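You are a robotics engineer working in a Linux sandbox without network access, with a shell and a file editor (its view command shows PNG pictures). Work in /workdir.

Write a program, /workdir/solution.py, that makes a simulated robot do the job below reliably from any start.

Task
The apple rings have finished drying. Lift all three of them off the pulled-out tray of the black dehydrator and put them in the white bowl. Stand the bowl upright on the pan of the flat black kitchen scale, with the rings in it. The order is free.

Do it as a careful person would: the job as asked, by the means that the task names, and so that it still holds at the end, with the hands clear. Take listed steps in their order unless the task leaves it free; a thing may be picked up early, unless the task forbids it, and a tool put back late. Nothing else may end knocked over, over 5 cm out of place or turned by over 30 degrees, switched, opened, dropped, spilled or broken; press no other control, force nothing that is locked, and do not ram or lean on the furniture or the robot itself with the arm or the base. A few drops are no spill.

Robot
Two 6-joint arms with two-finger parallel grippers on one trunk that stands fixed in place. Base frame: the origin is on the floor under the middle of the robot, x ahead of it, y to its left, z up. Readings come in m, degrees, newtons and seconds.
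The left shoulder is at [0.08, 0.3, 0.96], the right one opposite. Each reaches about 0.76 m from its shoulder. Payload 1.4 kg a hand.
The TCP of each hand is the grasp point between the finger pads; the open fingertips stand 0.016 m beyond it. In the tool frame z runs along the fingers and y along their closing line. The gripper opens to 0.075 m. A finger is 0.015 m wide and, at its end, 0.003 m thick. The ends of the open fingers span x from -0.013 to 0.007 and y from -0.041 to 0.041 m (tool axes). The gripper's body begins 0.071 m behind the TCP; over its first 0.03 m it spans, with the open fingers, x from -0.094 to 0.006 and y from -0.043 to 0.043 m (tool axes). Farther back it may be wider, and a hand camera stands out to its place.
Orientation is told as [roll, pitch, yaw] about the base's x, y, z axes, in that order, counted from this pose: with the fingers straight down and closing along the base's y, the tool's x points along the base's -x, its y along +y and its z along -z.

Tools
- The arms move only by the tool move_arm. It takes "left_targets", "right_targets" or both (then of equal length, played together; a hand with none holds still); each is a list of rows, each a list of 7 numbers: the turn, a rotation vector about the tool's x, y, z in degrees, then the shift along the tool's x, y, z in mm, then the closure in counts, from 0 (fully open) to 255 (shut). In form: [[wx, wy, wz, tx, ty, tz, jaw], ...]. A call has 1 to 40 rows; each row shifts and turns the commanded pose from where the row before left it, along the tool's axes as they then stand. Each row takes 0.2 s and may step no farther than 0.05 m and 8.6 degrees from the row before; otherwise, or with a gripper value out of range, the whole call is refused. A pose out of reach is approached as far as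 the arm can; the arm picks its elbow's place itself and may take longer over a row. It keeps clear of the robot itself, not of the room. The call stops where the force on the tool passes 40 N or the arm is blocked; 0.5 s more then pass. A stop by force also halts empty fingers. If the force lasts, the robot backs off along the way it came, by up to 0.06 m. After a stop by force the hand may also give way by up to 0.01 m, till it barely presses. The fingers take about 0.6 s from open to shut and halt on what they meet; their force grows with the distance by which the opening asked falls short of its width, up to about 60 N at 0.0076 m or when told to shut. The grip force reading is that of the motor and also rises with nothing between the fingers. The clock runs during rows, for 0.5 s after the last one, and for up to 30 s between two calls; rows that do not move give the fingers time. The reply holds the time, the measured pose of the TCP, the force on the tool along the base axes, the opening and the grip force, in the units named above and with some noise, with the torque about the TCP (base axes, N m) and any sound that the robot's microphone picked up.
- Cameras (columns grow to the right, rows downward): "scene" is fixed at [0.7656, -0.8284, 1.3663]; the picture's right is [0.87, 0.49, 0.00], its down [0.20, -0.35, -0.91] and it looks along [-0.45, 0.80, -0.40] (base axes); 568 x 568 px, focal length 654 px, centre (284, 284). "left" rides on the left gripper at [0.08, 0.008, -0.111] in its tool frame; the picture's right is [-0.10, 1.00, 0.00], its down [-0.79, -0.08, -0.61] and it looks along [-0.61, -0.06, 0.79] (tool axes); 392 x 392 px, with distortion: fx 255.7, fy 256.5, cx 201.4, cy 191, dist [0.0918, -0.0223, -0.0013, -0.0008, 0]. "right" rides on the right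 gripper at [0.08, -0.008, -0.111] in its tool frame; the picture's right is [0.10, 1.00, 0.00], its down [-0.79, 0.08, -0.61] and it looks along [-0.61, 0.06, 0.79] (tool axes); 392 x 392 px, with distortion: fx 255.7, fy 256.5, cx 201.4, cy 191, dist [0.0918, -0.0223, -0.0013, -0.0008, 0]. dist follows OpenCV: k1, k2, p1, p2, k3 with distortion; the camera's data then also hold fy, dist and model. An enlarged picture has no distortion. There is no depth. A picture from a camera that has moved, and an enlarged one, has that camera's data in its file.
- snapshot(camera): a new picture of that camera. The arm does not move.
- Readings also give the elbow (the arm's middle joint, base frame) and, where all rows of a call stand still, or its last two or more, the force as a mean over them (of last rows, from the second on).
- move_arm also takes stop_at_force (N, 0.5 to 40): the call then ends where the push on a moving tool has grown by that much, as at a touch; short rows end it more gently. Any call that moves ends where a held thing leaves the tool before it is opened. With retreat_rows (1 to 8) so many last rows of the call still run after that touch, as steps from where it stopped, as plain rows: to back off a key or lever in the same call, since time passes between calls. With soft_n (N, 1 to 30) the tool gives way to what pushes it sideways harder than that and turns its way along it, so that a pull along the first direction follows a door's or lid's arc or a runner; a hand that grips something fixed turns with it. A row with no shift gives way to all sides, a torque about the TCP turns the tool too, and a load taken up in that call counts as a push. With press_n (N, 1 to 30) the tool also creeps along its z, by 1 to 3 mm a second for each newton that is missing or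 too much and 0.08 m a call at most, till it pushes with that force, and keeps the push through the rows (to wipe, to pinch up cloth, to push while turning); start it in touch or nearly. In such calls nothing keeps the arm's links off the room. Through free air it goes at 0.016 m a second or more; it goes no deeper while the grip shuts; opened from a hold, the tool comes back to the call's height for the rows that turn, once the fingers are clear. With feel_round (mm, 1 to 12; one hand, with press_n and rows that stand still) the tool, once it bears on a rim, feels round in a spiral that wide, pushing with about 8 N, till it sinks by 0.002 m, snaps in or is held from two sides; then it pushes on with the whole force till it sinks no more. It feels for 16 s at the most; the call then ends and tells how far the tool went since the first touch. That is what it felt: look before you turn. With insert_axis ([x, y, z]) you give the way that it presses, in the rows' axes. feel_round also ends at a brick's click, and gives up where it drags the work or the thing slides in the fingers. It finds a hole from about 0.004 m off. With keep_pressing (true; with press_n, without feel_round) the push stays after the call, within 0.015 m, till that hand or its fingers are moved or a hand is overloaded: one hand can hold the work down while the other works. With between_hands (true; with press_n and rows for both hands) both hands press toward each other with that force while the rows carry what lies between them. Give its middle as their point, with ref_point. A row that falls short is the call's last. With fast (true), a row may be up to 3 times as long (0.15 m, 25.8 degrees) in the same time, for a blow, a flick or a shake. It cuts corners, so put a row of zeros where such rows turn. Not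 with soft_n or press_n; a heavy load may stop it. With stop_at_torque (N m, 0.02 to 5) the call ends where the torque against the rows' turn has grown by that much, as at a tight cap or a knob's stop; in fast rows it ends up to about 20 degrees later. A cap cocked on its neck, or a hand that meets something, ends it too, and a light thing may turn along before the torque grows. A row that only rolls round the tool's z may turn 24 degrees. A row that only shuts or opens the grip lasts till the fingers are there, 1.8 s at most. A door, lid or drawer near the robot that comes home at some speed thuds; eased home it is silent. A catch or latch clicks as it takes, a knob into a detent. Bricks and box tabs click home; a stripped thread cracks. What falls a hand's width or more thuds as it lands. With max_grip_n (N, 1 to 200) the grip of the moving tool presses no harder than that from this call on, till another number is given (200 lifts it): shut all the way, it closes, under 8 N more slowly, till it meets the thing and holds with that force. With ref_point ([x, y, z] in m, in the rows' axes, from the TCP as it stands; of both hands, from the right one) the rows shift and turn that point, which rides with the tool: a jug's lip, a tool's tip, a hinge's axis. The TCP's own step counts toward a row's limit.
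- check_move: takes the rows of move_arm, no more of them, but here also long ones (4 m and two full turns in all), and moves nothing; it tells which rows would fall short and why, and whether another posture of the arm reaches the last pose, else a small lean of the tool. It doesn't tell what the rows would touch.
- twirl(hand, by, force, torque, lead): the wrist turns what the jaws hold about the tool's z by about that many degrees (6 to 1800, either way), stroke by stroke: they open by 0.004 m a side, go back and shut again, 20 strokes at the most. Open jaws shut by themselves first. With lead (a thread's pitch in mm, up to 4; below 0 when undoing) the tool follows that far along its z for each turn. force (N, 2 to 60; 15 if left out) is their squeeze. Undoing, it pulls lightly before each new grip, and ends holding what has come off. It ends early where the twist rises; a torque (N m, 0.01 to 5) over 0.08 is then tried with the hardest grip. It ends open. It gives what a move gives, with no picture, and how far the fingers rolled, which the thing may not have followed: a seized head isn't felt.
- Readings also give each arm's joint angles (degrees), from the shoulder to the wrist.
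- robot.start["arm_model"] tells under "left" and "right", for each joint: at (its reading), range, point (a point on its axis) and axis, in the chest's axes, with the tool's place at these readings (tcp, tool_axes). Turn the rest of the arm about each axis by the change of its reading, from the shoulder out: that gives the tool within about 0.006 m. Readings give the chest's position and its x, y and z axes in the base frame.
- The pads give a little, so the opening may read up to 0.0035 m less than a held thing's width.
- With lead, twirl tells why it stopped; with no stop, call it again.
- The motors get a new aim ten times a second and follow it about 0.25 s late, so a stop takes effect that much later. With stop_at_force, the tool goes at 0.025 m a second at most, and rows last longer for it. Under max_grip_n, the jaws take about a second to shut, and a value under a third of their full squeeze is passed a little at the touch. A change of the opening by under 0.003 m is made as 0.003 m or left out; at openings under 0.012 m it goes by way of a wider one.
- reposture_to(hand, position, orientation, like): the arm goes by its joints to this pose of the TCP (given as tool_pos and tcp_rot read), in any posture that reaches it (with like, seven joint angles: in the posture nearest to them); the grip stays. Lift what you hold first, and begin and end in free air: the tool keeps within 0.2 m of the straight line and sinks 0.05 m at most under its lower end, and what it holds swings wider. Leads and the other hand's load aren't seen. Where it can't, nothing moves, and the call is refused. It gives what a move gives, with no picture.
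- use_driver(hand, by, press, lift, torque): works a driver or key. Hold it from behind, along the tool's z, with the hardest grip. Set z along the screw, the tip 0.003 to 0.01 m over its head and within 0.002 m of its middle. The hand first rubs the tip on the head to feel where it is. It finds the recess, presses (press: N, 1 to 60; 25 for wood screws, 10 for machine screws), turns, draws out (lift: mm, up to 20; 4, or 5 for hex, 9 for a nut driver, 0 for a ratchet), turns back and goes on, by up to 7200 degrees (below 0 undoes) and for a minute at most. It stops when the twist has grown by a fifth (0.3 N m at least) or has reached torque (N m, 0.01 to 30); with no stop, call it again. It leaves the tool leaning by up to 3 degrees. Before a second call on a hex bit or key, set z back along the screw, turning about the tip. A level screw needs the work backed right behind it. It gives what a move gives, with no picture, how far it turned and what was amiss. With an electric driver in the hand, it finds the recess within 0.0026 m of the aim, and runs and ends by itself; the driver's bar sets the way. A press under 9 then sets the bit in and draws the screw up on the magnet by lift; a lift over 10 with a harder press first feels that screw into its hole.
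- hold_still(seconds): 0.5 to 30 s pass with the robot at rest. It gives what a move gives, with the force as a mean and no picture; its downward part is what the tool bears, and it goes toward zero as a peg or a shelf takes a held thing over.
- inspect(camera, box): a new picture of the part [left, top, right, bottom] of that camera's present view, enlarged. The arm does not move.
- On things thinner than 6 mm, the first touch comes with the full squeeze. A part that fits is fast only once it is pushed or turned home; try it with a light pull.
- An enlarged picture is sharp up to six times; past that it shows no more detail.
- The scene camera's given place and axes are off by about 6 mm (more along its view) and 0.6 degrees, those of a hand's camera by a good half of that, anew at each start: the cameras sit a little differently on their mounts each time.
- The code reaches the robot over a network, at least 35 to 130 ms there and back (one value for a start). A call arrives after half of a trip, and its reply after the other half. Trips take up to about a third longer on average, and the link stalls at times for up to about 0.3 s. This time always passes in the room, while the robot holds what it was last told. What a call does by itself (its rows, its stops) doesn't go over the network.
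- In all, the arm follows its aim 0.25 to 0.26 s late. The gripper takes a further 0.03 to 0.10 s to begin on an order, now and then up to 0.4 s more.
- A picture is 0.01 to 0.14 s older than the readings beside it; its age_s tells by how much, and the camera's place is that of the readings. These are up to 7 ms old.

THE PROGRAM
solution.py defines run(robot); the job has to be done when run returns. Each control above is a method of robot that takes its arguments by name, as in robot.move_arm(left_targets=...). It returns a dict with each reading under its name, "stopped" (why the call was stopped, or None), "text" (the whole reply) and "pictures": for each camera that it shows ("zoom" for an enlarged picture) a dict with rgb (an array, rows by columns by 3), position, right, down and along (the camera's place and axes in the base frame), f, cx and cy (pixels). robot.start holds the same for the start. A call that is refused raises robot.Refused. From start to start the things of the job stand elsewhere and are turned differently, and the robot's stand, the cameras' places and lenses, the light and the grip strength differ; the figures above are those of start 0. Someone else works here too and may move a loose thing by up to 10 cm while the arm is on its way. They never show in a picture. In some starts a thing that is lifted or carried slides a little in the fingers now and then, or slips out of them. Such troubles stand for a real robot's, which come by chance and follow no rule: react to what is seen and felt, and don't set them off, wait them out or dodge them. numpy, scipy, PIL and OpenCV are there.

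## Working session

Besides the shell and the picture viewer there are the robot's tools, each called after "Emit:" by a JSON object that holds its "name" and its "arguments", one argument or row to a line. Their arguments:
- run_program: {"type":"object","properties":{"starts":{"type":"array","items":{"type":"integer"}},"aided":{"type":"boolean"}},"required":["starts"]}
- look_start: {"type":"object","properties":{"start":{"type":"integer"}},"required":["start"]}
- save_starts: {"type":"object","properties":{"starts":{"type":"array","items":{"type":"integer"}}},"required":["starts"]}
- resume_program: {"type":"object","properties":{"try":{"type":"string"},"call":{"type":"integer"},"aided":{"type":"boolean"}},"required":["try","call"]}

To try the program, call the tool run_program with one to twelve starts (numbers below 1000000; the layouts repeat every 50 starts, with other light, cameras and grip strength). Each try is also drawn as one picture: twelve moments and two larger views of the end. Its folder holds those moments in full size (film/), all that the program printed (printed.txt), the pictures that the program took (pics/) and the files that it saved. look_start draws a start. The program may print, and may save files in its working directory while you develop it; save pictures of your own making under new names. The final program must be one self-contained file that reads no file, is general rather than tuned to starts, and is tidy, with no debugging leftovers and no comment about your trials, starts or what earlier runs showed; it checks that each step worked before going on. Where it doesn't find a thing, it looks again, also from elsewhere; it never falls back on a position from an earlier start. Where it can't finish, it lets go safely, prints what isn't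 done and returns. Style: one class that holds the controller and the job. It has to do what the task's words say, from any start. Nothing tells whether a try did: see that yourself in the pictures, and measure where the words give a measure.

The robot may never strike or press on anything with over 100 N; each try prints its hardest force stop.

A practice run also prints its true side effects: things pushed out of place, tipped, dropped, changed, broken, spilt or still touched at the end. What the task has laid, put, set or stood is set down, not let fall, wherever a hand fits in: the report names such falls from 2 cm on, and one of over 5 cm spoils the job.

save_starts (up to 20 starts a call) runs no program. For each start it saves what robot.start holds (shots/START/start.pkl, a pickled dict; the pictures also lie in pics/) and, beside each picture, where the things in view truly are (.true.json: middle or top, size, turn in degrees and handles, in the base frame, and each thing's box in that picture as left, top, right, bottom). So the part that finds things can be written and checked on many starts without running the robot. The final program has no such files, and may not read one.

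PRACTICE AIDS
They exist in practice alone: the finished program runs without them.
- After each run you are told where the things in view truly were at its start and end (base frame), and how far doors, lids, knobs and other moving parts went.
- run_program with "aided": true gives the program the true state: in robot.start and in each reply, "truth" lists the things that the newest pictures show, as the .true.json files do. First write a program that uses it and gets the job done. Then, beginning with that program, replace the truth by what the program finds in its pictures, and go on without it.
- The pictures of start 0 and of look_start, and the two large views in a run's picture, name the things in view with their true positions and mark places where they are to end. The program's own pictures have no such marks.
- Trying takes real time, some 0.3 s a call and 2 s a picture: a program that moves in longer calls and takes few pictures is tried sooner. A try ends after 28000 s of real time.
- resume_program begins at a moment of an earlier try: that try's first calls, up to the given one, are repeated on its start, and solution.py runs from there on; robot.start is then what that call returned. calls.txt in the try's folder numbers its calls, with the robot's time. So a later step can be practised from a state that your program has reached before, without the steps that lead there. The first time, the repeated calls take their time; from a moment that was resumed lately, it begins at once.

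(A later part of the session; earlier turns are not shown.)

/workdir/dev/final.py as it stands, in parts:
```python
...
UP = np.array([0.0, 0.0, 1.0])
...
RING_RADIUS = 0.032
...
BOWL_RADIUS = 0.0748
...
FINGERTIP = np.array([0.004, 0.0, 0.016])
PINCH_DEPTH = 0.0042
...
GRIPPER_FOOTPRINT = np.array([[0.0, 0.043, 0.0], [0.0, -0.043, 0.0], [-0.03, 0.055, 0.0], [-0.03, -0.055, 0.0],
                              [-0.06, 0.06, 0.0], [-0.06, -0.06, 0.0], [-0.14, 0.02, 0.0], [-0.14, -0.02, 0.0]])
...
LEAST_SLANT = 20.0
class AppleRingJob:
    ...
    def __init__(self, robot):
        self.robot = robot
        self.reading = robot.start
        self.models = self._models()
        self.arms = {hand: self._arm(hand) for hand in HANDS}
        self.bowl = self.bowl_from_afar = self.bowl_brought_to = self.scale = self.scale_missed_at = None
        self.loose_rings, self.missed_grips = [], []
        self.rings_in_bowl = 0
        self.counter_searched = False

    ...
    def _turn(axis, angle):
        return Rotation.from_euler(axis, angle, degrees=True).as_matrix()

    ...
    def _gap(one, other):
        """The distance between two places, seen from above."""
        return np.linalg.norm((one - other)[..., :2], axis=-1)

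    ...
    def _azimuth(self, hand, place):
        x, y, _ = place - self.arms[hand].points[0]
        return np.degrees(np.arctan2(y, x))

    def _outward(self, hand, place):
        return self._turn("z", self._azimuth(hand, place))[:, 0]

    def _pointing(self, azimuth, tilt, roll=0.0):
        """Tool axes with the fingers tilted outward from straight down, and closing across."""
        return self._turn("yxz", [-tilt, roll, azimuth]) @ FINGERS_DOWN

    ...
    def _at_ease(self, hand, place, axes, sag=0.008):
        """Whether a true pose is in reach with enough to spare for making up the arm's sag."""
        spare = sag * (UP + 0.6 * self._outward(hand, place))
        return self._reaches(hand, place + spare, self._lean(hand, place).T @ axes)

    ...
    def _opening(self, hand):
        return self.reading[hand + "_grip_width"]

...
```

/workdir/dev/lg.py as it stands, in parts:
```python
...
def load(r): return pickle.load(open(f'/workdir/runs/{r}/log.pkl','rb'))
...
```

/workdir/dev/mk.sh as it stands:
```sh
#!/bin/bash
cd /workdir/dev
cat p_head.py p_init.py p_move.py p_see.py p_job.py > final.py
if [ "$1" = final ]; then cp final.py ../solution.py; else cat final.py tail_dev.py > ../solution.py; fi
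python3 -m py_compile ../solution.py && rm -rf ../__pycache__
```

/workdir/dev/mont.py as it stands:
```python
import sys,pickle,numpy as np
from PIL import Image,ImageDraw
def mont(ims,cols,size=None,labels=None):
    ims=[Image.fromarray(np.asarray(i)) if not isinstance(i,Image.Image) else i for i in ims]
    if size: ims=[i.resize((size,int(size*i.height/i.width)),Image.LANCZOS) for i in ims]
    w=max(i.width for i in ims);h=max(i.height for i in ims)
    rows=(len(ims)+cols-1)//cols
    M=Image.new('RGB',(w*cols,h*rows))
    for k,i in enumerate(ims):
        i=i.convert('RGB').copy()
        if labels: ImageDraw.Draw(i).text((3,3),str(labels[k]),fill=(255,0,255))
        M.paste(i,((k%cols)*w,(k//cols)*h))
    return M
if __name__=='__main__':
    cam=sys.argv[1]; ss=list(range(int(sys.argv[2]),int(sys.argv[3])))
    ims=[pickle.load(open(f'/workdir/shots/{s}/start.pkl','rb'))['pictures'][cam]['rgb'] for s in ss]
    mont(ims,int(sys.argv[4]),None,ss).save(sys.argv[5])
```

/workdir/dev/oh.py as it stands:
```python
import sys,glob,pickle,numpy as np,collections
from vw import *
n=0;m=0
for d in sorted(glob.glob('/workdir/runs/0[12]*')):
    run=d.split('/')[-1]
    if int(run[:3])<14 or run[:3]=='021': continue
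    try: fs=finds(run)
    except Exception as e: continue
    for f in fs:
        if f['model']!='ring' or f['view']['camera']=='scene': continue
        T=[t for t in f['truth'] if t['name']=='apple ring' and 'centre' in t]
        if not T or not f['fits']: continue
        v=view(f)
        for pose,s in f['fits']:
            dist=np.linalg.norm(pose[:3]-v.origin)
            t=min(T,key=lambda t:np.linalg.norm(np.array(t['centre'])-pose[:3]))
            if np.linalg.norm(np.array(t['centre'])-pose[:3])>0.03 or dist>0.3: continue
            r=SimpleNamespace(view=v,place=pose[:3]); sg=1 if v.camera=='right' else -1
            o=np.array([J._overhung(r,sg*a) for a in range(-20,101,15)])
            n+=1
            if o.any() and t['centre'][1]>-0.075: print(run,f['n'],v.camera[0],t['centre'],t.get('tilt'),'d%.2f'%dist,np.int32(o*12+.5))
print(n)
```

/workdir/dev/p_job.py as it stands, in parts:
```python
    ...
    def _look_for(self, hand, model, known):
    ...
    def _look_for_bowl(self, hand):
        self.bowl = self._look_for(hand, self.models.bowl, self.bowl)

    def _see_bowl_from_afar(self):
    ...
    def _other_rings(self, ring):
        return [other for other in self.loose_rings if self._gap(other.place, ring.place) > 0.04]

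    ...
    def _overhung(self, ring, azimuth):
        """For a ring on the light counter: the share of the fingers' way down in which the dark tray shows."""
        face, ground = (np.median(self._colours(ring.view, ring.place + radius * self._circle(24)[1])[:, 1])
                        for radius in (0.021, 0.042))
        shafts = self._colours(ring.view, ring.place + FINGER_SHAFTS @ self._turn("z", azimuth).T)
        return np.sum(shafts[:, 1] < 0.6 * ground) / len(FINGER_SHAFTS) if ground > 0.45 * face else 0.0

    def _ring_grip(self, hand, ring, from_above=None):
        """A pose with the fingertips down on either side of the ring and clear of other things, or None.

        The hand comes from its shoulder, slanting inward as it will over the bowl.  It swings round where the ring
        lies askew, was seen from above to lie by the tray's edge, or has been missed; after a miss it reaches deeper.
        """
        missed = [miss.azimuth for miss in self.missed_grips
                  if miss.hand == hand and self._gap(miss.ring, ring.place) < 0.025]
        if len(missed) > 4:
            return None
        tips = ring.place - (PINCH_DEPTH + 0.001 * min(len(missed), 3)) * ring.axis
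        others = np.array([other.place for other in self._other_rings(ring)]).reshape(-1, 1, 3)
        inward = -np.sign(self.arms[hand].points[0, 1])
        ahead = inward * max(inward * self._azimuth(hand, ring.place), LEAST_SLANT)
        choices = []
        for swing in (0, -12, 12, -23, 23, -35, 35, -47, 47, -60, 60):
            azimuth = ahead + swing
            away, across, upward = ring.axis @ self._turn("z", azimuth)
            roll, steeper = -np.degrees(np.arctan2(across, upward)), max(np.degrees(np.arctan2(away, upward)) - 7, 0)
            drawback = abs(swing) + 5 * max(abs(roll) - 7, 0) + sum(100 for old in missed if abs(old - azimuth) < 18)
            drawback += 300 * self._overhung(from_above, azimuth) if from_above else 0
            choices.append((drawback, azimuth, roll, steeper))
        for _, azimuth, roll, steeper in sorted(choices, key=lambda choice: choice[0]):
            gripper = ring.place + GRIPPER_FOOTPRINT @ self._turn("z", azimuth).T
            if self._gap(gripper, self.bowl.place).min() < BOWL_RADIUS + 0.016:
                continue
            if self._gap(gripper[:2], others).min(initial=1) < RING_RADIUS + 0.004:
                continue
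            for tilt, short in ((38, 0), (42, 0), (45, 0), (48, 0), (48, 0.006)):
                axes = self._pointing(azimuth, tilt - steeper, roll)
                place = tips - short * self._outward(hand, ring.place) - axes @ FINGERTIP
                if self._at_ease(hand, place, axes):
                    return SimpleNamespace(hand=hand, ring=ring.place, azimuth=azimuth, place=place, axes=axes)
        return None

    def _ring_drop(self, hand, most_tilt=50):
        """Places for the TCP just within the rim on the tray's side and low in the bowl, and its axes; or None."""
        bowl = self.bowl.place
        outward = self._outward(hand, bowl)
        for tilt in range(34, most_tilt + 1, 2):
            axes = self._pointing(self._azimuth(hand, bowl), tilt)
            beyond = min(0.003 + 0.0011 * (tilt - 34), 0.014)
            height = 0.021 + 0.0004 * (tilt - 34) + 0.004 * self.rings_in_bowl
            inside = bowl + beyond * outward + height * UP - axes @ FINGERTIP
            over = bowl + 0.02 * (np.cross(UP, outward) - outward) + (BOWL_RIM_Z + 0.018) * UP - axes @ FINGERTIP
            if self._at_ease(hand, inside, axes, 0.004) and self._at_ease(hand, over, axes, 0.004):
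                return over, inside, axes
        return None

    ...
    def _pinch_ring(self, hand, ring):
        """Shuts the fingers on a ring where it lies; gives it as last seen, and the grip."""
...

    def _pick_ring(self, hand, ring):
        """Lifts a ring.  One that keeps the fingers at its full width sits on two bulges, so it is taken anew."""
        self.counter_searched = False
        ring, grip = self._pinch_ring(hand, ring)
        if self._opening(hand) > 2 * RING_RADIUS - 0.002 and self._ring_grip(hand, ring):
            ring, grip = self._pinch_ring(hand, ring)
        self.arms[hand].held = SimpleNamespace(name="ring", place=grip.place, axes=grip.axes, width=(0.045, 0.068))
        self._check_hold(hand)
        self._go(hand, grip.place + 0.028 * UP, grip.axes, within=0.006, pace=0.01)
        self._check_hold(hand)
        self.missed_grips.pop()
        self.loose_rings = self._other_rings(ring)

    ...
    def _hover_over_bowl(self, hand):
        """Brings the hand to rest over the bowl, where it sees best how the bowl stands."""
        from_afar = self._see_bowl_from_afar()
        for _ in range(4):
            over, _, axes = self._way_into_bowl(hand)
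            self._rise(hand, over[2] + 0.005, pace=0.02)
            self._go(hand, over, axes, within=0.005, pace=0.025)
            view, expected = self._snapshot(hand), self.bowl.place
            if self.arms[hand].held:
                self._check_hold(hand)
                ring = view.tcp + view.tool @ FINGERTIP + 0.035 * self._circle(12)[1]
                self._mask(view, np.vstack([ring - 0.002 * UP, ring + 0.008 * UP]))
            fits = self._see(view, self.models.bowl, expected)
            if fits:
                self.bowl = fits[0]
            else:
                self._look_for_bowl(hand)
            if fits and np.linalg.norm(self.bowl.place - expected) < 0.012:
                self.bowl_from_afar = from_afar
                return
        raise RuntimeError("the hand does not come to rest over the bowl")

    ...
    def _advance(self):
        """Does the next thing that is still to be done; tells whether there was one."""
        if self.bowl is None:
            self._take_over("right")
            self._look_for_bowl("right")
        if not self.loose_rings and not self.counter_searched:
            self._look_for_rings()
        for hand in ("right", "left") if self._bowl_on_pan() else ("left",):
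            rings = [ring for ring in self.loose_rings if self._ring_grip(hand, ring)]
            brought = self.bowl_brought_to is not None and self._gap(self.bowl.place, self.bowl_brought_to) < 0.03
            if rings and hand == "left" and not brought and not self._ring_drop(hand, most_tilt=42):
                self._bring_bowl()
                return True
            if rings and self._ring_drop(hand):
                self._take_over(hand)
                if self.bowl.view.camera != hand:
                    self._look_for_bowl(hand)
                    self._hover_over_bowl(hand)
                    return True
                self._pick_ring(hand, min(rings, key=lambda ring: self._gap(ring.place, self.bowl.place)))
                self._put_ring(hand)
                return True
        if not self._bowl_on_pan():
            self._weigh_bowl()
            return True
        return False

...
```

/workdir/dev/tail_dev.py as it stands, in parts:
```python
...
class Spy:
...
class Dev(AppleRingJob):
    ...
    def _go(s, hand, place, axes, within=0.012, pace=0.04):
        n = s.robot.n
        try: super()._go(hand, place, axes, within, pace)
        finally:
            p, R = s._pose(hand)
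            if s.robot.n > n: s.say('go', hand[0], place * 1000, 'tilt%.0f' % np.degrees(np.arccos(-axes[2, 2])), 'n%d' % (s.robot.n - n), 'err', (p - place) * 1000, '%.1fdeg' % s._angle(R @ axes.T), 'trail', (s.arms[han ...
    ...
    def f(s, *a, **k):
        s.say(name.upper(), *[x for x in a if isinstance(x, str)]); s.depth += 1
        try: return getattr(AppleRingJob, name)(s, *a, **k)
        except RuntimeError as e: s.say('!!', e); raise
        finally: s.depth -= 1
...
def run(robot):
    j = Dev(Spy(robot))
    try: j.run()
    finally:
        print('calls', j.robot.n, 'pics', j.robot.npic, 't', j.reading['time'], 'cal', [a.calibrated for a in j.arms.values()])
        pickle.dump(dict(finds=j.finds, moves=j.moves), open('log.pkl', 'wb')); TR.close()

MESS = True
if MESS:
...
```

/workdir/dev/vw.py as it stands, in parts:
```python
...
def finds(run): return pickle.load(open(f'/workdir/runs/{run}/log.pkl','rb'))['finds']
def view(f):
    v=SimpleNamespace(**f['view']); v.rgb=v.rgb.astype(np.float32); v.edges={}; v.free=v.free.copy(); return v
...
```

View /workdir/runs/029_start303/film.png

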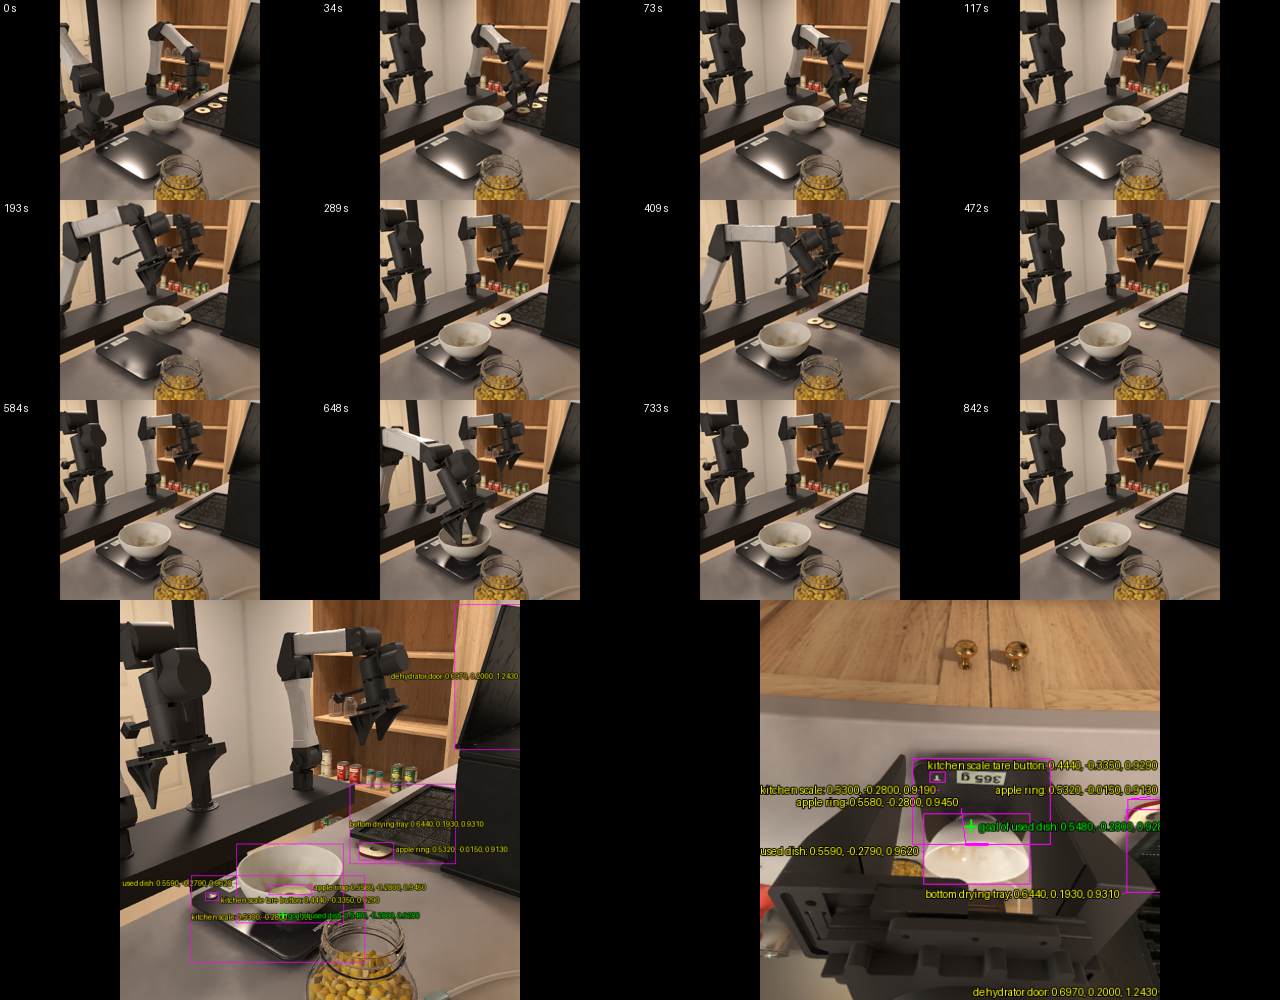

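```bash
cd /workdir/dev; sed -n '178,335p' ../runs/029_start303/trace.txt | grep -v 'FIND r bowl\|grip l\|299\.\|300\. \|_CLEAR' | cut -c1-175
```

```text
175 t306 _PICK_RING right
175 t306  grip r 75 -> w75.0 F0.1
176 t308  go r [ 459.1  -37.4 1042.6] tilt30 n1 err [ 0.6 -3.   3.1] 0.5deg trail [-4.1  0.5 -4.6] w75.0
177 t308  FIND r ring [502.4 -29.  918.8] s0.64 tilt[-0.9  2.7] e[5.4 3.  2.8]; ('true', [0.51, -0.013, 0.93], 22)
178 t314  go r [ 493.9  -21.2 1035. ] tilt38 n1 err [-6.6 -4.7  2.6] 0.6deg trail [-2.5  1.9 -7.2] w75.0
181 t317  go r [493.9 -21.2 979.7] tilt38 n3 err [2.1 0.5 1.5] 0.6deg trail [-0.9 -3.7  9.4] w75.0
182 t317  FIND r ring [502.2 -31.3 918.7] s0.65 tilt[ 0.6 -1.1] e[5.2 0.7 2.7]; ('true', [0.51, -0.015, 0.93], 21)
188 t327  go r [496.4 -30.7 951.9] tilt38 n6 err [ 2.  -1.2  8.1] 0.5deg trail [ -9.5   0.3 -17.1] w74.9
189 t327  FIND r ring [499.8 -29.5 918.8] s0.65 tilt[ 0.2 -0.2] e[2.8 2.5 2.8]; ('true', [0.51, -0.018, 0.929], 19)
196 t350  go r [498.6 -36.2 929.6] tilt38 n7 err [-0.9  0.2  2.7] 0.4deg trail [  7.5 -15.  -11.7] w75.0
198 t356  grip r 0 -> w0.0 F0.4
198 t356  !! the ring is not between the fingers
200 t361  grip r 25 -> w25.0 F0.1
201 t363  go r [ 512.4  -44.1 1035. ] tilt37 n1 err [-8.9 -6.  -2.1] 1.5deg trail [-3.5 -3.8 -6.9] w25.0
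202 t365  grip r 75 -> w74.6 F0.1
203 t368 _PICK_RING right
203 t368  grip r 75 -> w74.6 F0.1
204 t370  go r [ 451.5  -47.4 1041.9] tilt25 n1 err [-3.8 -4.1  2.2] 1.2deg trail [-0.7 -2.  -2.4] w74.6
205 t370  FIND r ring [484.3 -18.4 919.4] s0.80 tilt[-8.8 -3.1] e[ 5.3  6.6 -0.6]; ('true', [0.479, -0.025, 0.917], 6)
206 t375  go r [ 472.5  -25.5 1035. ] tilt38 n1 err [ 0.7  3.  -6.3] 1.0deg trail [-1.4 -5.   3.9] w74.6
207 t376  go r [472.5 -25.5 978.6] tilt38 n1 err [ 0.6 -1.  -0.3] 0.4deg trail [-2.  -4.1  4.1] w74.6
208 t376  FIND r ring [487.7 -20.4 920.7] s0.81 tilt[-9.4 -1.9] e[8.7 4.6 0.7]; [539.9  -8.4 918.8] s0.63 tilt[-2.5 -0.7] e[8.9 6.6 2.8]; ('true', [0.479, -0.025, 0.917], 6)
210 t386  go r [479.7 -25.5 952.3] tilt39 n2 err [ 0.1 -0.5  1.2] 0.4deg trail [-1.2 -4.3 -5.7] w74.6
211 t386  FIND r ring [487.3 -20.7 920.2] s0.83 tilt[-8.9 -1.8] e[8.3 4.3 0.2]; [576.2  17.2 897.3] s0.62 tilt[-7.9  1.7] e[ 45.2  32.2 -18.7]; ('true', [0.479, -0.025, 0.917]
215 t398  go r [482.9 -25.2 930. ] tilt38 n4 err [0.6 0.7 2. ] 0.3deg trail [ -3.5  -8.9 -11. ] w74.7
217 t400  grip r 0 -> w62.1 F2.5
218 t401  grip r 75 -> w75.0 F0.1
219 t403  go r [ 486.1  -27.1 1035. ] tilt39 n1 err [-2.2 -3.2 -2.6] 0.7deg trail [-3.9 -3.1 -6.4] w75.0
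220 t404  go r [ 439.4  -39.8 1043.3] tilt25 n1 err [-1.6 -0.7 -3.6] 0.7deg trail [-2.3 -2.4 -2.8] w75.0
221 t404  FIND r ring [487.6 -18.7 918.6] s0.87 tilt[-8.5 -4. ] e[ 6.6  8.3 -1.4]; ('true', [0.481, -0.027, 0.917], 7)
222 t409  go r [ 475.3  -25.2 1035. ] tilt38 n1 err [-0.7  5.2 -5.9] 1.1deg trail [-1.6 -7.6  3.1] w75.0
223 t410  go r [475.3 -25.2 976.9] tilt38 n1 err [-0.1 -2.  -1.1] 0.4deg trail [-1.5 -5.6  4.2] w75.0
224 t410  FIND r ring [490.2 -23.6 920. ] s0.87 tilt[-9.  -2.3] e[ 9.2  3.4 -0. ]; ('true', [0.481, -0.027, 0.917], 7)
226 t417  go r [481.7 -27.2 950.6] tilt38 n2 err [-0.1 -2.7 -2.6] 0.7deg trail [-2.  -3.8 -4.4] w75.0
227 t417  FIND r ring [488.3 -22.8 920.2] s0.91 tilt[-8.4 -1.9] e[7.3 4.2 0.2]; ('true', [0.481, -0.027, 0.917], 7)
233 t428  go r [483.2 -25.6 929.1] tilt38 n6 err [-1.9 -1.3 17.5] 0.6deg trail [  8.7   7.9 -26.5] w74.7
234 t428  !! the fingers did not come down round the ring
236 t430  go r [ 481.3  -26.9 1035. ] tilt37 n2 err [ 0.3  2.2 -7.6] 1.2deg trail [-2.8 -4.   3.2] w75.0
236 t430  grip r 75 -> w75.0 F0.0
237 t433 _PICK_RING right
237 t433  grip r 75 -> w75.0 F0.1
238 t435  go r [ 440.4  -41.7 1043.3] tilt25 n1 err [-4.6 -1.9  4.7] 0.6deg trail [-2.3 -2.4 -4.5] w75.0
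239 t435  FIND r ring [486.7 -18.8 919.7] s0.81 tilt[-8.6 -3.3] e[ 5.7  8.2 -0.3]; ('true', [0.481, -0.027, 0.917], 7)
240 t440  go r [ 475.4  -26.  1035. ] tilt38 n1 err [-0.4  3.5 -8.2] 1.2deg trail [-1.9 -6.   3.7] w75.0
241 t441  go r [475.4 -26.  976.9] tilt38 n1 err [-0.  -0.1  0.7] 0.1deg trail [-1.9 -5.9  3. ] w75.0
242 t441  FIND r ring [489.8 -22.3 920.6] s0.85 tilt[-9.6 -1.7] e[8.8 4.7 0.6]; ('true', [0.481, -0.027, 0.917], 7)
244 t448  go r [482.  -27.3 950.1] tilt39 n2 err [-0.4 -0.2  0.5] 0.3deg trail [-1.4 -6.4 -5. ] w75.0
245 t448  FIND r ring [488.9 -22.  920. ] s0.88 tilt[-9.1 -2.1] e[7.9 5.  0. ]; ('true', [0.481, -0.027, 0.917], 7)
247 t456  go r [484.9 -26.3 927.9] tilt38 n2 err [0.6 0.6 3.8] 0.3deg trail [ -2.3  -7.5 -12.8] w75.0
249 t458  grip r 0 -> w61.3 F4.1
251 t460  go r [484.9 -26.3 955.9] tilt38 n2 err [ 0.9 -1.3 -2.3] 0.7deg trail [-1.4 -3.9  5.1] w61.3
251 t460 _PUT_RING right
252 t462  go r [ 485.8 -105.1  993.7] tilt40 n1 err [ 2.5  4.4 -0.2] 0.5deg trail [-3.9 -8.2  5.3] w61.3
253 t462  FIND s bowl [ 552.4 -266.5  935.7] s0.79 tilt[-0.2 -1.2] e[-6.6 12.5  7.7];
253 t462  SHIFT 88.4 at [-259.1  570.3  109.2] [[0.559, -0.279, 0.962]]
253 t462  _HOVER_OVER_BOWL right
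254 t462   FIND s bowl [ 550.2 -264.1  934. ] s0.82 tilt[-0.  -1.5] e[-8.8 14.9  6. ];
255 t465   go r [ 488.3 -100.7 1033.7] tilt40 n1 err [-2.5 -2.2 -1.7] 0.2deg trail [-1.4 -6.   7. ] w61.3
      TEXT time: 467.4 | left_tool_pos: [0.3031, 0.2966, 1.0538] | left_tcp_rot: [-1.2, -15.9, -0.4] | left_wrist_force: [0.6, -0.1, 0.3] | left_wrist_torque: [0.02, 0.0, 0.02
256 t467   go r [ 535.8 -255.1 1028.7] tilt34 n1 err [-1.9 10.3 10.4] 1.8deg trail [0. 0. 0.] w38.4
256 t467   !! the right arm stopped: stopped in row 7 (right hand): the held thing left the tool; the commanded pose is now the measured one
256 t467  !! the right arm stopped: stopped in row 7 (right hand): the held thing left the tool; the commanded pose is now the measured one
257 t469  grip r 63 -> w63.4 F0.0
258 t470  grip r 75 -> w75.0 F0.0
259 t472 _LOOK_FOR_RINGS
260 t472  FIND s ring [522.9   2.8 923.4] s0.95 tilt[ 1.7 -0.6] e[-9.1 17.8  7.4]; ('true', [0.516, -0.173, 0.923], 160)
261 t476  go l [ 467.7   27.4 1053.7] tilt30 n1 err [-1.1  2.4  2.1] 0.8deg trail [ 0.7 -1.6 -1.2] w75.0
262 t476  FIND l ring [ 510.6 -153.8  931. ] s0.93 tilt[-0.5 14.7] e[-5.4 19.2  5. ]; [531.4 -11.4 912.2] s0.61 tilt[-0.5 -1.4] e[-0.6  3.6 -3.8]; ('true', [0.516, -0.173, 0.9
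262 t476  FIND l bowl ('true', [0.559, -0.279, 0.962], 0)
263 t480 _PICK_RING right
263 t480  grip r 75 -> w75.0 F0.1
264 t482  go r [ 467.1 -171.8 1044.6] tilt25 n1 err [-4.7 -1.9  2.8] 0.4deg trail [ 3.   2.6 -1.7] w75.0
265 t482  FIND r ring [524.8 -10.6 920. ] s0.97 tilt[-1.4  1.1] e[-7.2  4.4  4. ]; ('true', [0.516, -0.173, 0.923], 160)
266 t486  go r [ 516.   -11.6 1035. ] tilt38 n1 err [ 1.  -0.7 -0.1] 0.5deg trail [ 2.   3.3 -1.6] w75.0
268 t488  go r [516.  -11.6 982.7] tilt38 n2 err [ 1.4  0.4 -0.3] 0.1deg trail [-2.8 -0.6  5. ] w75.0
269 t488  FIND r ring [537.   -9.4 917.3] s0.93 tilt[-0.4 -0.5] e[5.  5.6 1.3]; ('true', [0.516, -0.173, 0.923], 160)
271 t495  go r [530.8 -13.5 950. ] tilt38 n2 err [-0.2  0.9 -2.6] 0.2deg trail [ 0.7 -3.8 -6.2] w75.0
272 t495  FIND r ring [538.5 -12.  916.8] s0.79 tilt[ 0.6 -0.4] e[6.5 3.  0.8]; ('true', [0.516, -0.173, 0.923], 160)
278 t506  go r [533.1 -15.7 927.7] tilt38 n6 err [ 0.7  2.3 17.8] 0.5deg trail [ -4.6 -22.1 -26.8] w75.0
279 t506  !! the fingers did not come down round the ring
281 t508  go r [ 533.8  -13.4 1035. ] tilt38 n2 err [ 0.9 -5.7 -6.3] 1.7deg trail [0.2 3.4 0.5] w75.0
281 t508  grip r 75 -> w75.0 F0.0
282 t511 _PICK_RING right
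282 t511  grip r 75 -> w75.0 F0.0
283 t513  go r [ 481.2  -34.9 1035.1] tilt30 n1 err [-2.9 -4.3  2.1] 0.7deg trail [ 0.2  3.5 -1.1] w75.0
284 t513  FIND r ring [534.3  -7.6 915.2] s0.65 tilt[-0.6  0.1] e[ 2.3  7.4 -0.8]; ('true', [0.516, -0.173, 0.923], 160)
285 t518  go r [ 526.4   -8.4 1035. ] tilt38 n1 err [-7.3 -2.7  0.9] 1.1deg trail [ 2.4  3.  -2. ] w75.0
287 t520  go r [526.4  -8.4 974.6] tilt38 n2 err [-0.6  1.  -2. ] 0.2deg trail [ 0.1 -1.5  6.8] w75.0
288 t520  FIND r ring [536.3 -12.8 918.1] s0.63 tilt[ 1.1 -0. ] e[4.3 2.2 2.1]; ('true', [0.516, -0.173, 0.923], 160)
290 t527  go r [530.7 -13.8 950.1] tilt38 n2 err [-0.9 -0.8  3.8] 0.4deg trail [ 1.4 -1.2 -5.6] w75.0
291 t527  FIND r ring [537.6 -13.6 918. ] s0.63 tilt[ 0.3 -0.1] e[5.6 1.4 2. ]; ('true', [0.516, -0.173, 0.923], 160)
297 t534  go r [531.1 -14.6 927.9] tilt38 n6 err [ 2.6  2.6 19. ] 0.7deg trail [-15.2 -17.8 -28. ] w75.0
298 t534  !! the fingers did not come down round the ring
300 t537  go r [ 533.7  -12.  1035. ] tilt39 n2 err [-10.4  -8.3  -3.9] 1.4deg trail [ 0.6  1.4 -2. ] w75.0
300 t537  grip r 75 -> w75.0 F0.0
301 t539 _PICK_RING right
301 t539  grip r 75 -> w75.0 F0.0
302 t542  go r [ 480.2  -36.3 1036.2] tilt30 n1 err [-1.1 -5.2  4.4] 0.6deg trail [-1.1  5.3 -4.8] w75.0
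303 t542  FIND r ring [536.4  -7.2 915.6] s0.66 tilt[-1.7  0.6] e[ 4.4  7.8 -0.4]; ('true', [0.516, -0.173, 0.923], 160)
304 t547  go r [ 528.8  -11.4 1035. ] tilt38 n1 err [-11.3   0.1   0.6] 0.7deg trail [ 2.6  0.4 -5.4] w75.0
306 t549  go r [528.8 -11.4 973.3] tilt38 n2 err [ 1.3 -0.6 -2.5] 0.3deg trail [-1.4  0.8  7.9] w75.0
307 t549  FIND r ring [537.2 -10.9 917.9] s0.74 tilt[ 0.3 -0.1] e[5.2 4.1 1.9]; ('true', [0.516, -0.173, 0.923], 160)
308 t555  go r [533.5 -16.4 948.8] tilt38 n1 err [-1.6  1.6  2.4] 0.3deg trail [ 0.2 -0.8  5.6] w75.0
309 t555  FIND r ring [537.8 -11.6 917.7] s0.73 tilt[ 0.  -0.5] e[5.8 3.4 1.7]; ('true', [0.516, -0.173, 0.923], 160)
315 t566  go r [533.8 -17.3 926.6] tilt38 n6 err [ 0.5  3.  17.5] 0.6deg trail [ -1.6 -21.8 -26.5] w75.0
316 t566  !! the fingers did not come down round the ring
319 t570  go r [ 534.3  -14.3 1035. ] tilt39 n3 err [-7.6 -4.4  1.6] 0.3deg trail [0.1 1.3 0.7] w75.0
319 t570  grip r 75 -> w75.0 F0.2
320 t573 _PICK_RING right
320 t573  grip r 75 -> w75.0 F0.1
321 t575  go r [ 480.2  -34.7 1036. ] tilt30 n1 err [-1.3 -5.6  2.5] 0.7deg trail [ 0.2  3.5 -2.4] w75.0
322 t575  FIND r ring ('true', [0.56, -0.281, 0.939], 0) ('true', [0.516, -0.173, 0.923], 160) ('true', [0.532, -0.015, 0.913], 0)
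322 t575  !! a ring is not where it was seen
322 t575  grip r 75 -> w75.0 F0.1
```

```bash
cd /workdir/dev; python3 - <<'E'
from vw import *
fs=finds('029_start303')
print([(f['n'],f['model'],f['view']['camera'][0]) for f in fs if f['n']>174 and f['model']=='ring'])
E
```

```text
[(177, 'ring', 'r'), (182, 'ring', 'r'), (189, 'ring', 'r'), (205, 'ring', 'r'), (208, 'ring', 'r'), (211, 'ring', 'r'), (221, 'ring', 'r'), (224, 'ring', 'r'), (227, 'ring', 'r'), (239, 'ring', 'r'), (242, 'ring', 'r'), (245, 'ring', 'r'), (260, 'ring', 's'), (262, 'ring', 'l'), (265, 'ring', 'r'), (269, 'ring', 'r'), (272, 'ring', 'r'), (284, 'ring', 'r'), (288, 'ring', 'r'), (291, 'ring', 'r'), (303, 'ring', 'r'), (307, 'ring', 'r'), (309, 'ring', 'r'), (322, 'ring', 'r'), (324, 'ring', 's'), (326, 'ring', 'l'), (329, 'ring', 'r'), (339, 'ring', 'r'), (341, 'ring', 'r'), (363, 'ring', 's'), (365, 'ring', 'l'), (367, 'ring', 'l'), (369, 'ring', 'l'), (371, 'ring', 'l'), (373, 'ring', 'l'), (375, 'ring', 'l'), (377, 'ring', 'l'), (379, 'ring', 'l'), (381, 'ring', 'l'), (383, 'ring', 's'), (385, 'ring', 'r'), (387, 'ring', 'r'), (389, 'ring', 'r'), (391, 'ring', 's'), (393, 'ring', 'l'), (395, 'ring', 'l'), (397, 'ring', 'l'), (399, 'ring', 'l'), (401, 'ring', 'l'), (403, 'ring', 'l'), (405, 'ring', 'l'), (407, 'ring', 'l'), (409, 'ring', 'l'), (411, 'ring', 's'), (413, 'ring', 'r'), (415, 'ring', 'r'), (417, 'ring', 'r'), (419, 'ring', 'r'), (421, 'ring', 'r')]
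```

```bash
cd /workdir/dev; python3 - <<'E'
s=open('p_job.py').read()
a=s.index('    def _ring_grip(self'); b=s.index('    def _ring_drop(self')
s=s[:a]+'''    def _ring_grip(self, hand, ring, from_above=None):
        """A pose with the fingertips down on either side of the ring and clear of other things, or None.

        The hand comes from its shoulder, slanting inward as it will over the bowl.  It swings round where the ring
        lies askew, was seen from above to lie by the tray's edge, or has been missed; after a miss it reaches deeper.
        Where the tray's edge is in the way even so, it grips short of the middle, to drag the ring out.
        """
        missed = [miss.azimuth for miss in self.missed_grips
                  if miss.hand == hand and self._gap(miss.ring, ring.place) < 0.025]
        if len(missed) > 4:
            return None
        tips = ring.place - (PINCH_DEPTH + 0.001 * min(len(missed), 3)) * ring.axis
        others = np.array([other.place for other in self._other_rings(ring)]).reshape(-1, 1, 3)
        inward = -np.sign(self.arms[hand].points[0, 1])
        ahead = inward * max(inward * self._azimuth(hand, ring.place), LEAST_SLANT)
        choices = []
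        for swing in (0, -12, 12, -23, 23, -35, 35, -47, 47, -60, 60):
            azimuth = ahead + swing
            away, across, upward = ring.axis @ self._turn("z", azimuth)
            roll, steeper = -np.degrees(np.arctan2(across, upward)), max(np.degrees(np.arctan2(away, upward)) - 7, 0)
            overhung = self._overhung(from_above, azimuth) if from_above else 0.0
            drawback = abs(swing) + 5 * max(abs(roll) - 7, 0) + sum(100 for old in missed if abs(old - azimuth) < 18)
            choices.append((drawback + 1000 * overhung, azimuth, roll, steeper, overhung))
        for _, azimuth, roll, steeper, overhung in sorted(choices, key=lambda choice: choice[0]):
            gripper = ring.place + GRIPPER_FOOTPRINT @ self._turn("z", azimuth).T
            room = self._gap(gripper, self.bowl.place).min() - BOWL_RADIUS - 0.016
            if room < 0 or self._gap(gripper[:2], others).min(initial=1) < RING_RADIUS + 0.004:
                continue
            back = -self._turn("z", azimuth)[:, 0] * (overhung > 0)
            for tilt, short in ((38, 0), (42, 0), (45, 0), (48, 0), (48, 0.006)):
                axes = self._pointing(azimuth, tilt - steeper, roll)
                place = tips - short * self._outward(hand, ring.place) - axes @ FINGERTIP
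                place += min(0.007 + 0.003 * len(missed), 0.013) * back
                if self._at_ease(hand, place, axes):
                    return SimpleNamespace(hand=hand, ring=ring.place, azimuth=azimuth, place=place, axes=axes,
                                           drag=min(room, 0.035) * back)
        return None

'''+s[b:]
old=s[s.index('    def _pick_ring(self'):s.index('        self.arms[hand].held = SimpleNamespace(name="ring"')]
new='''    def _pick_ring(self, hand, ring):
        """Lifts a ring.  One that had to be dragged clear of the tray is taken anew.

        So is one that keeps the fingers at its full width, as it sits on two bulges.
        """
        self.counter_searched = False
        ring, grip = self._pinch_ring(hand, ring)
        if grip.drag.any():
            self._go(hand, grip.place + grip.drag + 0.002 * UP, grip.axes, within=0.006, pace=0.008)
        if (grip.drag.any() or self._opening(hand) > 2 * RING_RADIUS - 0.002) and self._ring_grip(hand, ring):
            ring, grip = self._pinch_ring(hand, ring)
'''
s=s.replace(old,new)
s=s.replace('''        self.bowl = self._look_for(hand, self.models.bowl, self.bowl)
''','''        self.bowl_gauged_by = None
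        self.bowl = self._look_for(hand, self.models.bowl, self.bowl)
''')
s=s.replace('''                self.bowl_from_afar = from_afar
''','''                self.bowl_from_afar, self.bowl_gauged_by = from_afar, hand
''')
s=s.replace("if self.bowl.view.camera != hand:","if self.bowl_gauged_by != hand:")
open('p_job.py','w').write(s)
s=open('p_init.py').read()
s=s.replace('''        self.bowl = self.bowl_from_afar = self.bowl_brought_to = self.scale = self.scale_missed_at = None
''','''        self.bowl = self.bowl_from_afar = self.bowl_gauged_by = self.bowl_brought_to = None
        self.scale = self.scale_missed_at = None
''')
open('p_init.py','w').write(s)
E
grep -n "bowl_gauged_by" p_*.py; sed -i 's/^MESS = True/MESS = False/' tail_dev.py; ./mk.sh; awk 'length>120' final.py; sed -n '258,266p;318,324p' ../runs/029_start303/calls.txt | cut -c1-150; ls ../runs | tail -5
```

```text
p_init.py:9:        self.bowl = self.bowl_from_afar = self.bowl_gauged_by = self.bowl_brought_to = None
p_job.py:58:        self.bowl_gauged_by = None
p_job.py:267:                self.bowl_from_afar, self.bowl_gauged_by = from_afar, hand
p_job.py:483:                if self.bowl_gauged_by != hand:
258 470.3 s move_arm
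259 472.3 s move_arm
260 472.4 s snapshot
261 475.5 s move_arm
262 475.6 s snapshot
263 480.3 s move_arm
264 482.2 s move_arm
265 482.3 s snapshot
266 486.4 s move_arm
318 569.5 s move_arm
319 570.3 s move_arm
320 572.9 s move_arm
321 575.2 s move_arm
322 575.3 s snapshot
323 583.6 s move_arm
324 583.8 s snapshot
029_start303
029_start304
029_start305
029_start306
029_start307
```

```bash
cd /workdir/dev; sed -i "s/if o.any() and t\['centre'\]\[1\]>-0.075/if o.any() and t['centre'][2]>0.925/" oh.py; timeout 560 python3 oh.py | tail -30; python3 - <<'E'
s=open('tail_dev.py').read()
old="    j = Dev(Spy(robot))\n"
new='''    spy = Spy(robot); resumed = robot.start['time'] > 1
    if resumed:
        print('resumed with', [k for k in robot.start if not k.startswith(('left', 'right'))], list(robot.start.get('pictures') or []))
        spy.start = dict(robot.start); spy.start['pictures'] = {c: robot.snapshot(camera=c)['pictures'][c] for c in ('left', 'right', 'scene')}
        old = pickle.load(open('/workdir/shots/0/start.pkl', 'rb')) if 'arm_model' not in spy.start else {}
        for k in ('arm_model', 'chest position', 'chest axes'): spy.start.setdefault(k, old.get(k))
    j = Dev(spy)
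    if resumed: j.rings_in_bowl = 1
'''
assert old in s
open('tail_dev.py','w').write(s.replace(old,new))
E
./mk.sh; grep -n '_PICK_RING\|!!' ../runs/026_start275/trace.txt | cut -c1-100
```

```text
022_start228 228 r [0.569, -0.321, 0.951] 0 d0.29 [2 0 0 0 0 0 0 0 0]
023_start206 88 l [0.513, -0.105, 0.933] 0 d0.29 [1 0 1 0 0 0 0 1 2]
023_start214 166 r [0.554, -0.342, 0.951] 0 d0.27 [0 0 0 2 1 1 0 0 0]
023_start236 117 r [0.55, -0.287, 0.951] 0 d0.26 [0 1 3 4 3 1 0 0 0]
023_start239 162 r [0.456, -0.053, 0.933] 0 d0.24 [1 2 3 1 0 0 2 3 3]
024_start129 170 l [0.521, -0.056, 0.93] 34 d0.26 [6 6 6 6 5 5 2 0 1]
024_start129 173 r [0.521, -0.056, 0.93] 34 d0.25 [6 6 6 5 3 1 1 3 4]
024_start129 182 r [0.521, -0.056, 0.93] 34 d0.18 [7 7 4 5 5 6 6 6 6]
024_start129 184 r [0.521, -0.056, 0.93] 34 d0.16 [4 4 3 2 2 2 3 4 4]
024_start250 153 r [0.415, -0.12, 0.933] 0 d0.30 [0 0 1 2 4 3 0 1 0]
024_start250 206 r [0.505, -0.333, 0.951] 0 d0.21 [0 1 2 3 4 2 1 0 1]
024_start250 210 r [0.505, -0.333, 0.951] 0 d0.23 [0 1 0 0 0 0 0 0 0]
024_start250 214 r [0.505, -0.333, 0.951] 0 d0.30 [0 0 1 2 4 3 1 0 0]
024_start250 218 r [0.505, -0.333, 0.951] 0 d0.29 [0 0 0 1 3 3 2 0 0]
025_start267 114 r [0.49, -0.033, 0.933] 0 d0.26 [3 1 2 0 0 0 1 2 3]
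025_start267 118 r [0.49, -0.033, 0.933] 0 d0.28 [0 0 0 1 1 3 2 1 1]
025_start267 183 r [0.616, -0.231, 0.951] 0 d0.29 [1 1 0 0 1 2 2 1 0]
026_start272 148 r [0.463, -0.112, 0.933] 0 d0.22 [1 2 1 0 1 2 3 1 1]
026_start272 156 r [0.463, -0.112, 0.933] 0 d0.29 [3 1 1 0 1 2 3 4 3]
026_start278 228 r [0.467, -0.105, 0.933] 0 d0.29 [3 1 1 0 1 2 3 4 3]
026_start278 287 r [0.56, -0.33, 0.951] 0 d0.27 [1 1 0 0 0 0 0 0 0]
026_start279 132 r [0.614, -0.346, 0.951] 0 d0.28 [0 0 0 0 1 0 0 0 0]
026_start279 132 r [0.614, -0.346, 0.951] 0 d0.28 [0 0 0 0 1 0 0 0 0]
027_start283 299 r [0.516, -0.296, 0.951] 0 d0.29 [0 0 1 2 2 3 2 0 0]
027_start284 218 r [0.522, -0.013, 0.93] 158 d0.16 [6 6 6 6 5 5 8 9 9]
027_start284 221 r [0.522, -0.013, 0.93] 158 d0.14 [5 2 2 3 4 4 9 7 7]
029_start303 108 l [0.51, -0.013, 0.93] 22 d0.29 [6 6 6 6 5 2 0 0 1]
029_start303 174 l [0.51, -0.013, 0.93] 22 d0.29 [6 6 6 5 4 2 0 0 1]
029_start303 329 r [0.56, -0.281, 0.939] 0 d0.29 [0 0 1 0 1 0 0 0 0]
2915
21:14 t21 _PICK_RING left
47:47 t60  !! the left arm stopped: stopped in row 11 (left hand): the held thing left the tool; the
54:51 t66 _PICK_RING left
79:81 t104 _PICK_RING left
153:162 t260 _PICK_RING right
167:177 t300  !! the ring is not between the fingers
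174:183 t312 _PICK_RING right
188:196 t336  !! the ring is not between the fingers
195:201 t347 _PICK_RING right
208:216 t370  !! the fingers did not come down round the ring
214:219 t376 _PICK_RING right
227:234 t398  !! the fingers did not come down round the ring
233:237 t403 _PICK_RING right
246:251 t424  !! the fingers did not come down round the ring
252:255 t431 _PICK_RING right
264:272 t451  !! the fingers did not come down round the ring
```

Emit:
{"name": "resume_program", "arguments": {
  "try": "029_start303",
  "call": 263,
  "aided": true
}}

```text
start 303: the program ran to its end; ended at 977 s after 220 calls; force stops 0; side effects: none; picture: runs/030_start303/film.png
truly, at the start (base frame, m): apple ring middle [0.54, 0.195, 0.931], turned -90.0 degrees; apple ring middle [0.54, 0.3, 0.931], turned -90.0 degrees; apple ring middle [0.525, 0.11, 0.931], turned -90.0 degrees; used dish middle [0.481, -0.1, 0.944], turned 7.0 degrees; kitchen scale pan top [0.548, -0.28, 0.928], turned -90.0 degrees; kitchen scale tare button middle [0.444, -0.335, 0.929], slid to -0.0 (shut 0.0, open 0.002); kitchen scale middle [0.53, -0.28, 0.919], turned -90.0 degrees; top left unit drawer middle [0.608, 0.43, 0.781], slid to 0.0 (shut 0.0, open 0.475); bottom drying tray middle [0.657, 0.2, 0.931], turned -180.0 degrees; second left unit drawer middle [0.608, 0.43, 0.637], slid to -0.0 (shut 0.0, open 0.475); right middle cupboard door middle [0.409, -0.495, 0.511], turned to 0.0 degrees (shut 0.0, open 108.0)
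truly, at the end (base frame, m): apple ring middle [0.559, -0.279, 0.945], turned 114.0 degrees; apple ring middle [0.544, 0.009, 0.913], turned -71.0 degrees; used dish middle [0.559, -0.28, 0.962], turned -20.0 degrees; kitchen scale tare button middle [0.444, -0.336, 0.929], slid to -0.0 (shut 0.0, open 0.002); kitchen scale middle [0.53, -0.281, 0.919], turned -90.0 degrees; bottom drying tray middle [0.659, 0.202, 0.931], turned 180.0 degrees; dehydrator door middle [0.697, 0.2, 1.243], turned to 192.0 degrees (shut 0.0, open 192.0)
truly, parts that move: kitchen scale tare button slides from 0 (shut) to 2 (open) mm: -0 at the start, -0 to -0 on the way, -0 at the end; top left unit drawer slides from 0 (shut) to 475 (open) mm: 0 at the start, 0 to 0 on the way, 0 at the end; second left unit drawer slides from 0 (shut) to 475 (open) mm: -0 at the start, -0 to -0 on the way, -0 at the end; right middle cupboard door turns from 0 (shut) to 108 (open) degrees: 0 at the start, 0 to 0 on the way, 0 at the end; dehydrator door turns from 0 (shut) to 192 (open) degrees: 192 at the start, 192 to 192 on the way, 192 at the end; left middle cupboard door turns from 0 (shut) to 108 (open) degrees: 0 at the start, 0 to 0 on the way, 0 at the end; dehydrator timer dial turns from 0 (shut) to 270 (open) degrees: 0 at the start, 0 to 0 on the way, 0 at the end
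resumed with ['stopped', 'text', 'time', 'chest position', 'chest axes', 'truth', 'pictures', 'arm_model'] []
Trying again, as a ring is not where it was seen.
Trying again, as a ring is not where it was seen.
Trying again, as a ring is not where it was seen.
Trying again, as a ring is not where it was seen.
Trying again, as a ring is not where it was seen.
Trying again, as a ring is not where it was seen.
Trying again, as a ring is not where it was seen.
Not done: 1 of the rings could not be put in the bowl.
calls 217 pics 81 t 977.3 cal [True, True]
```

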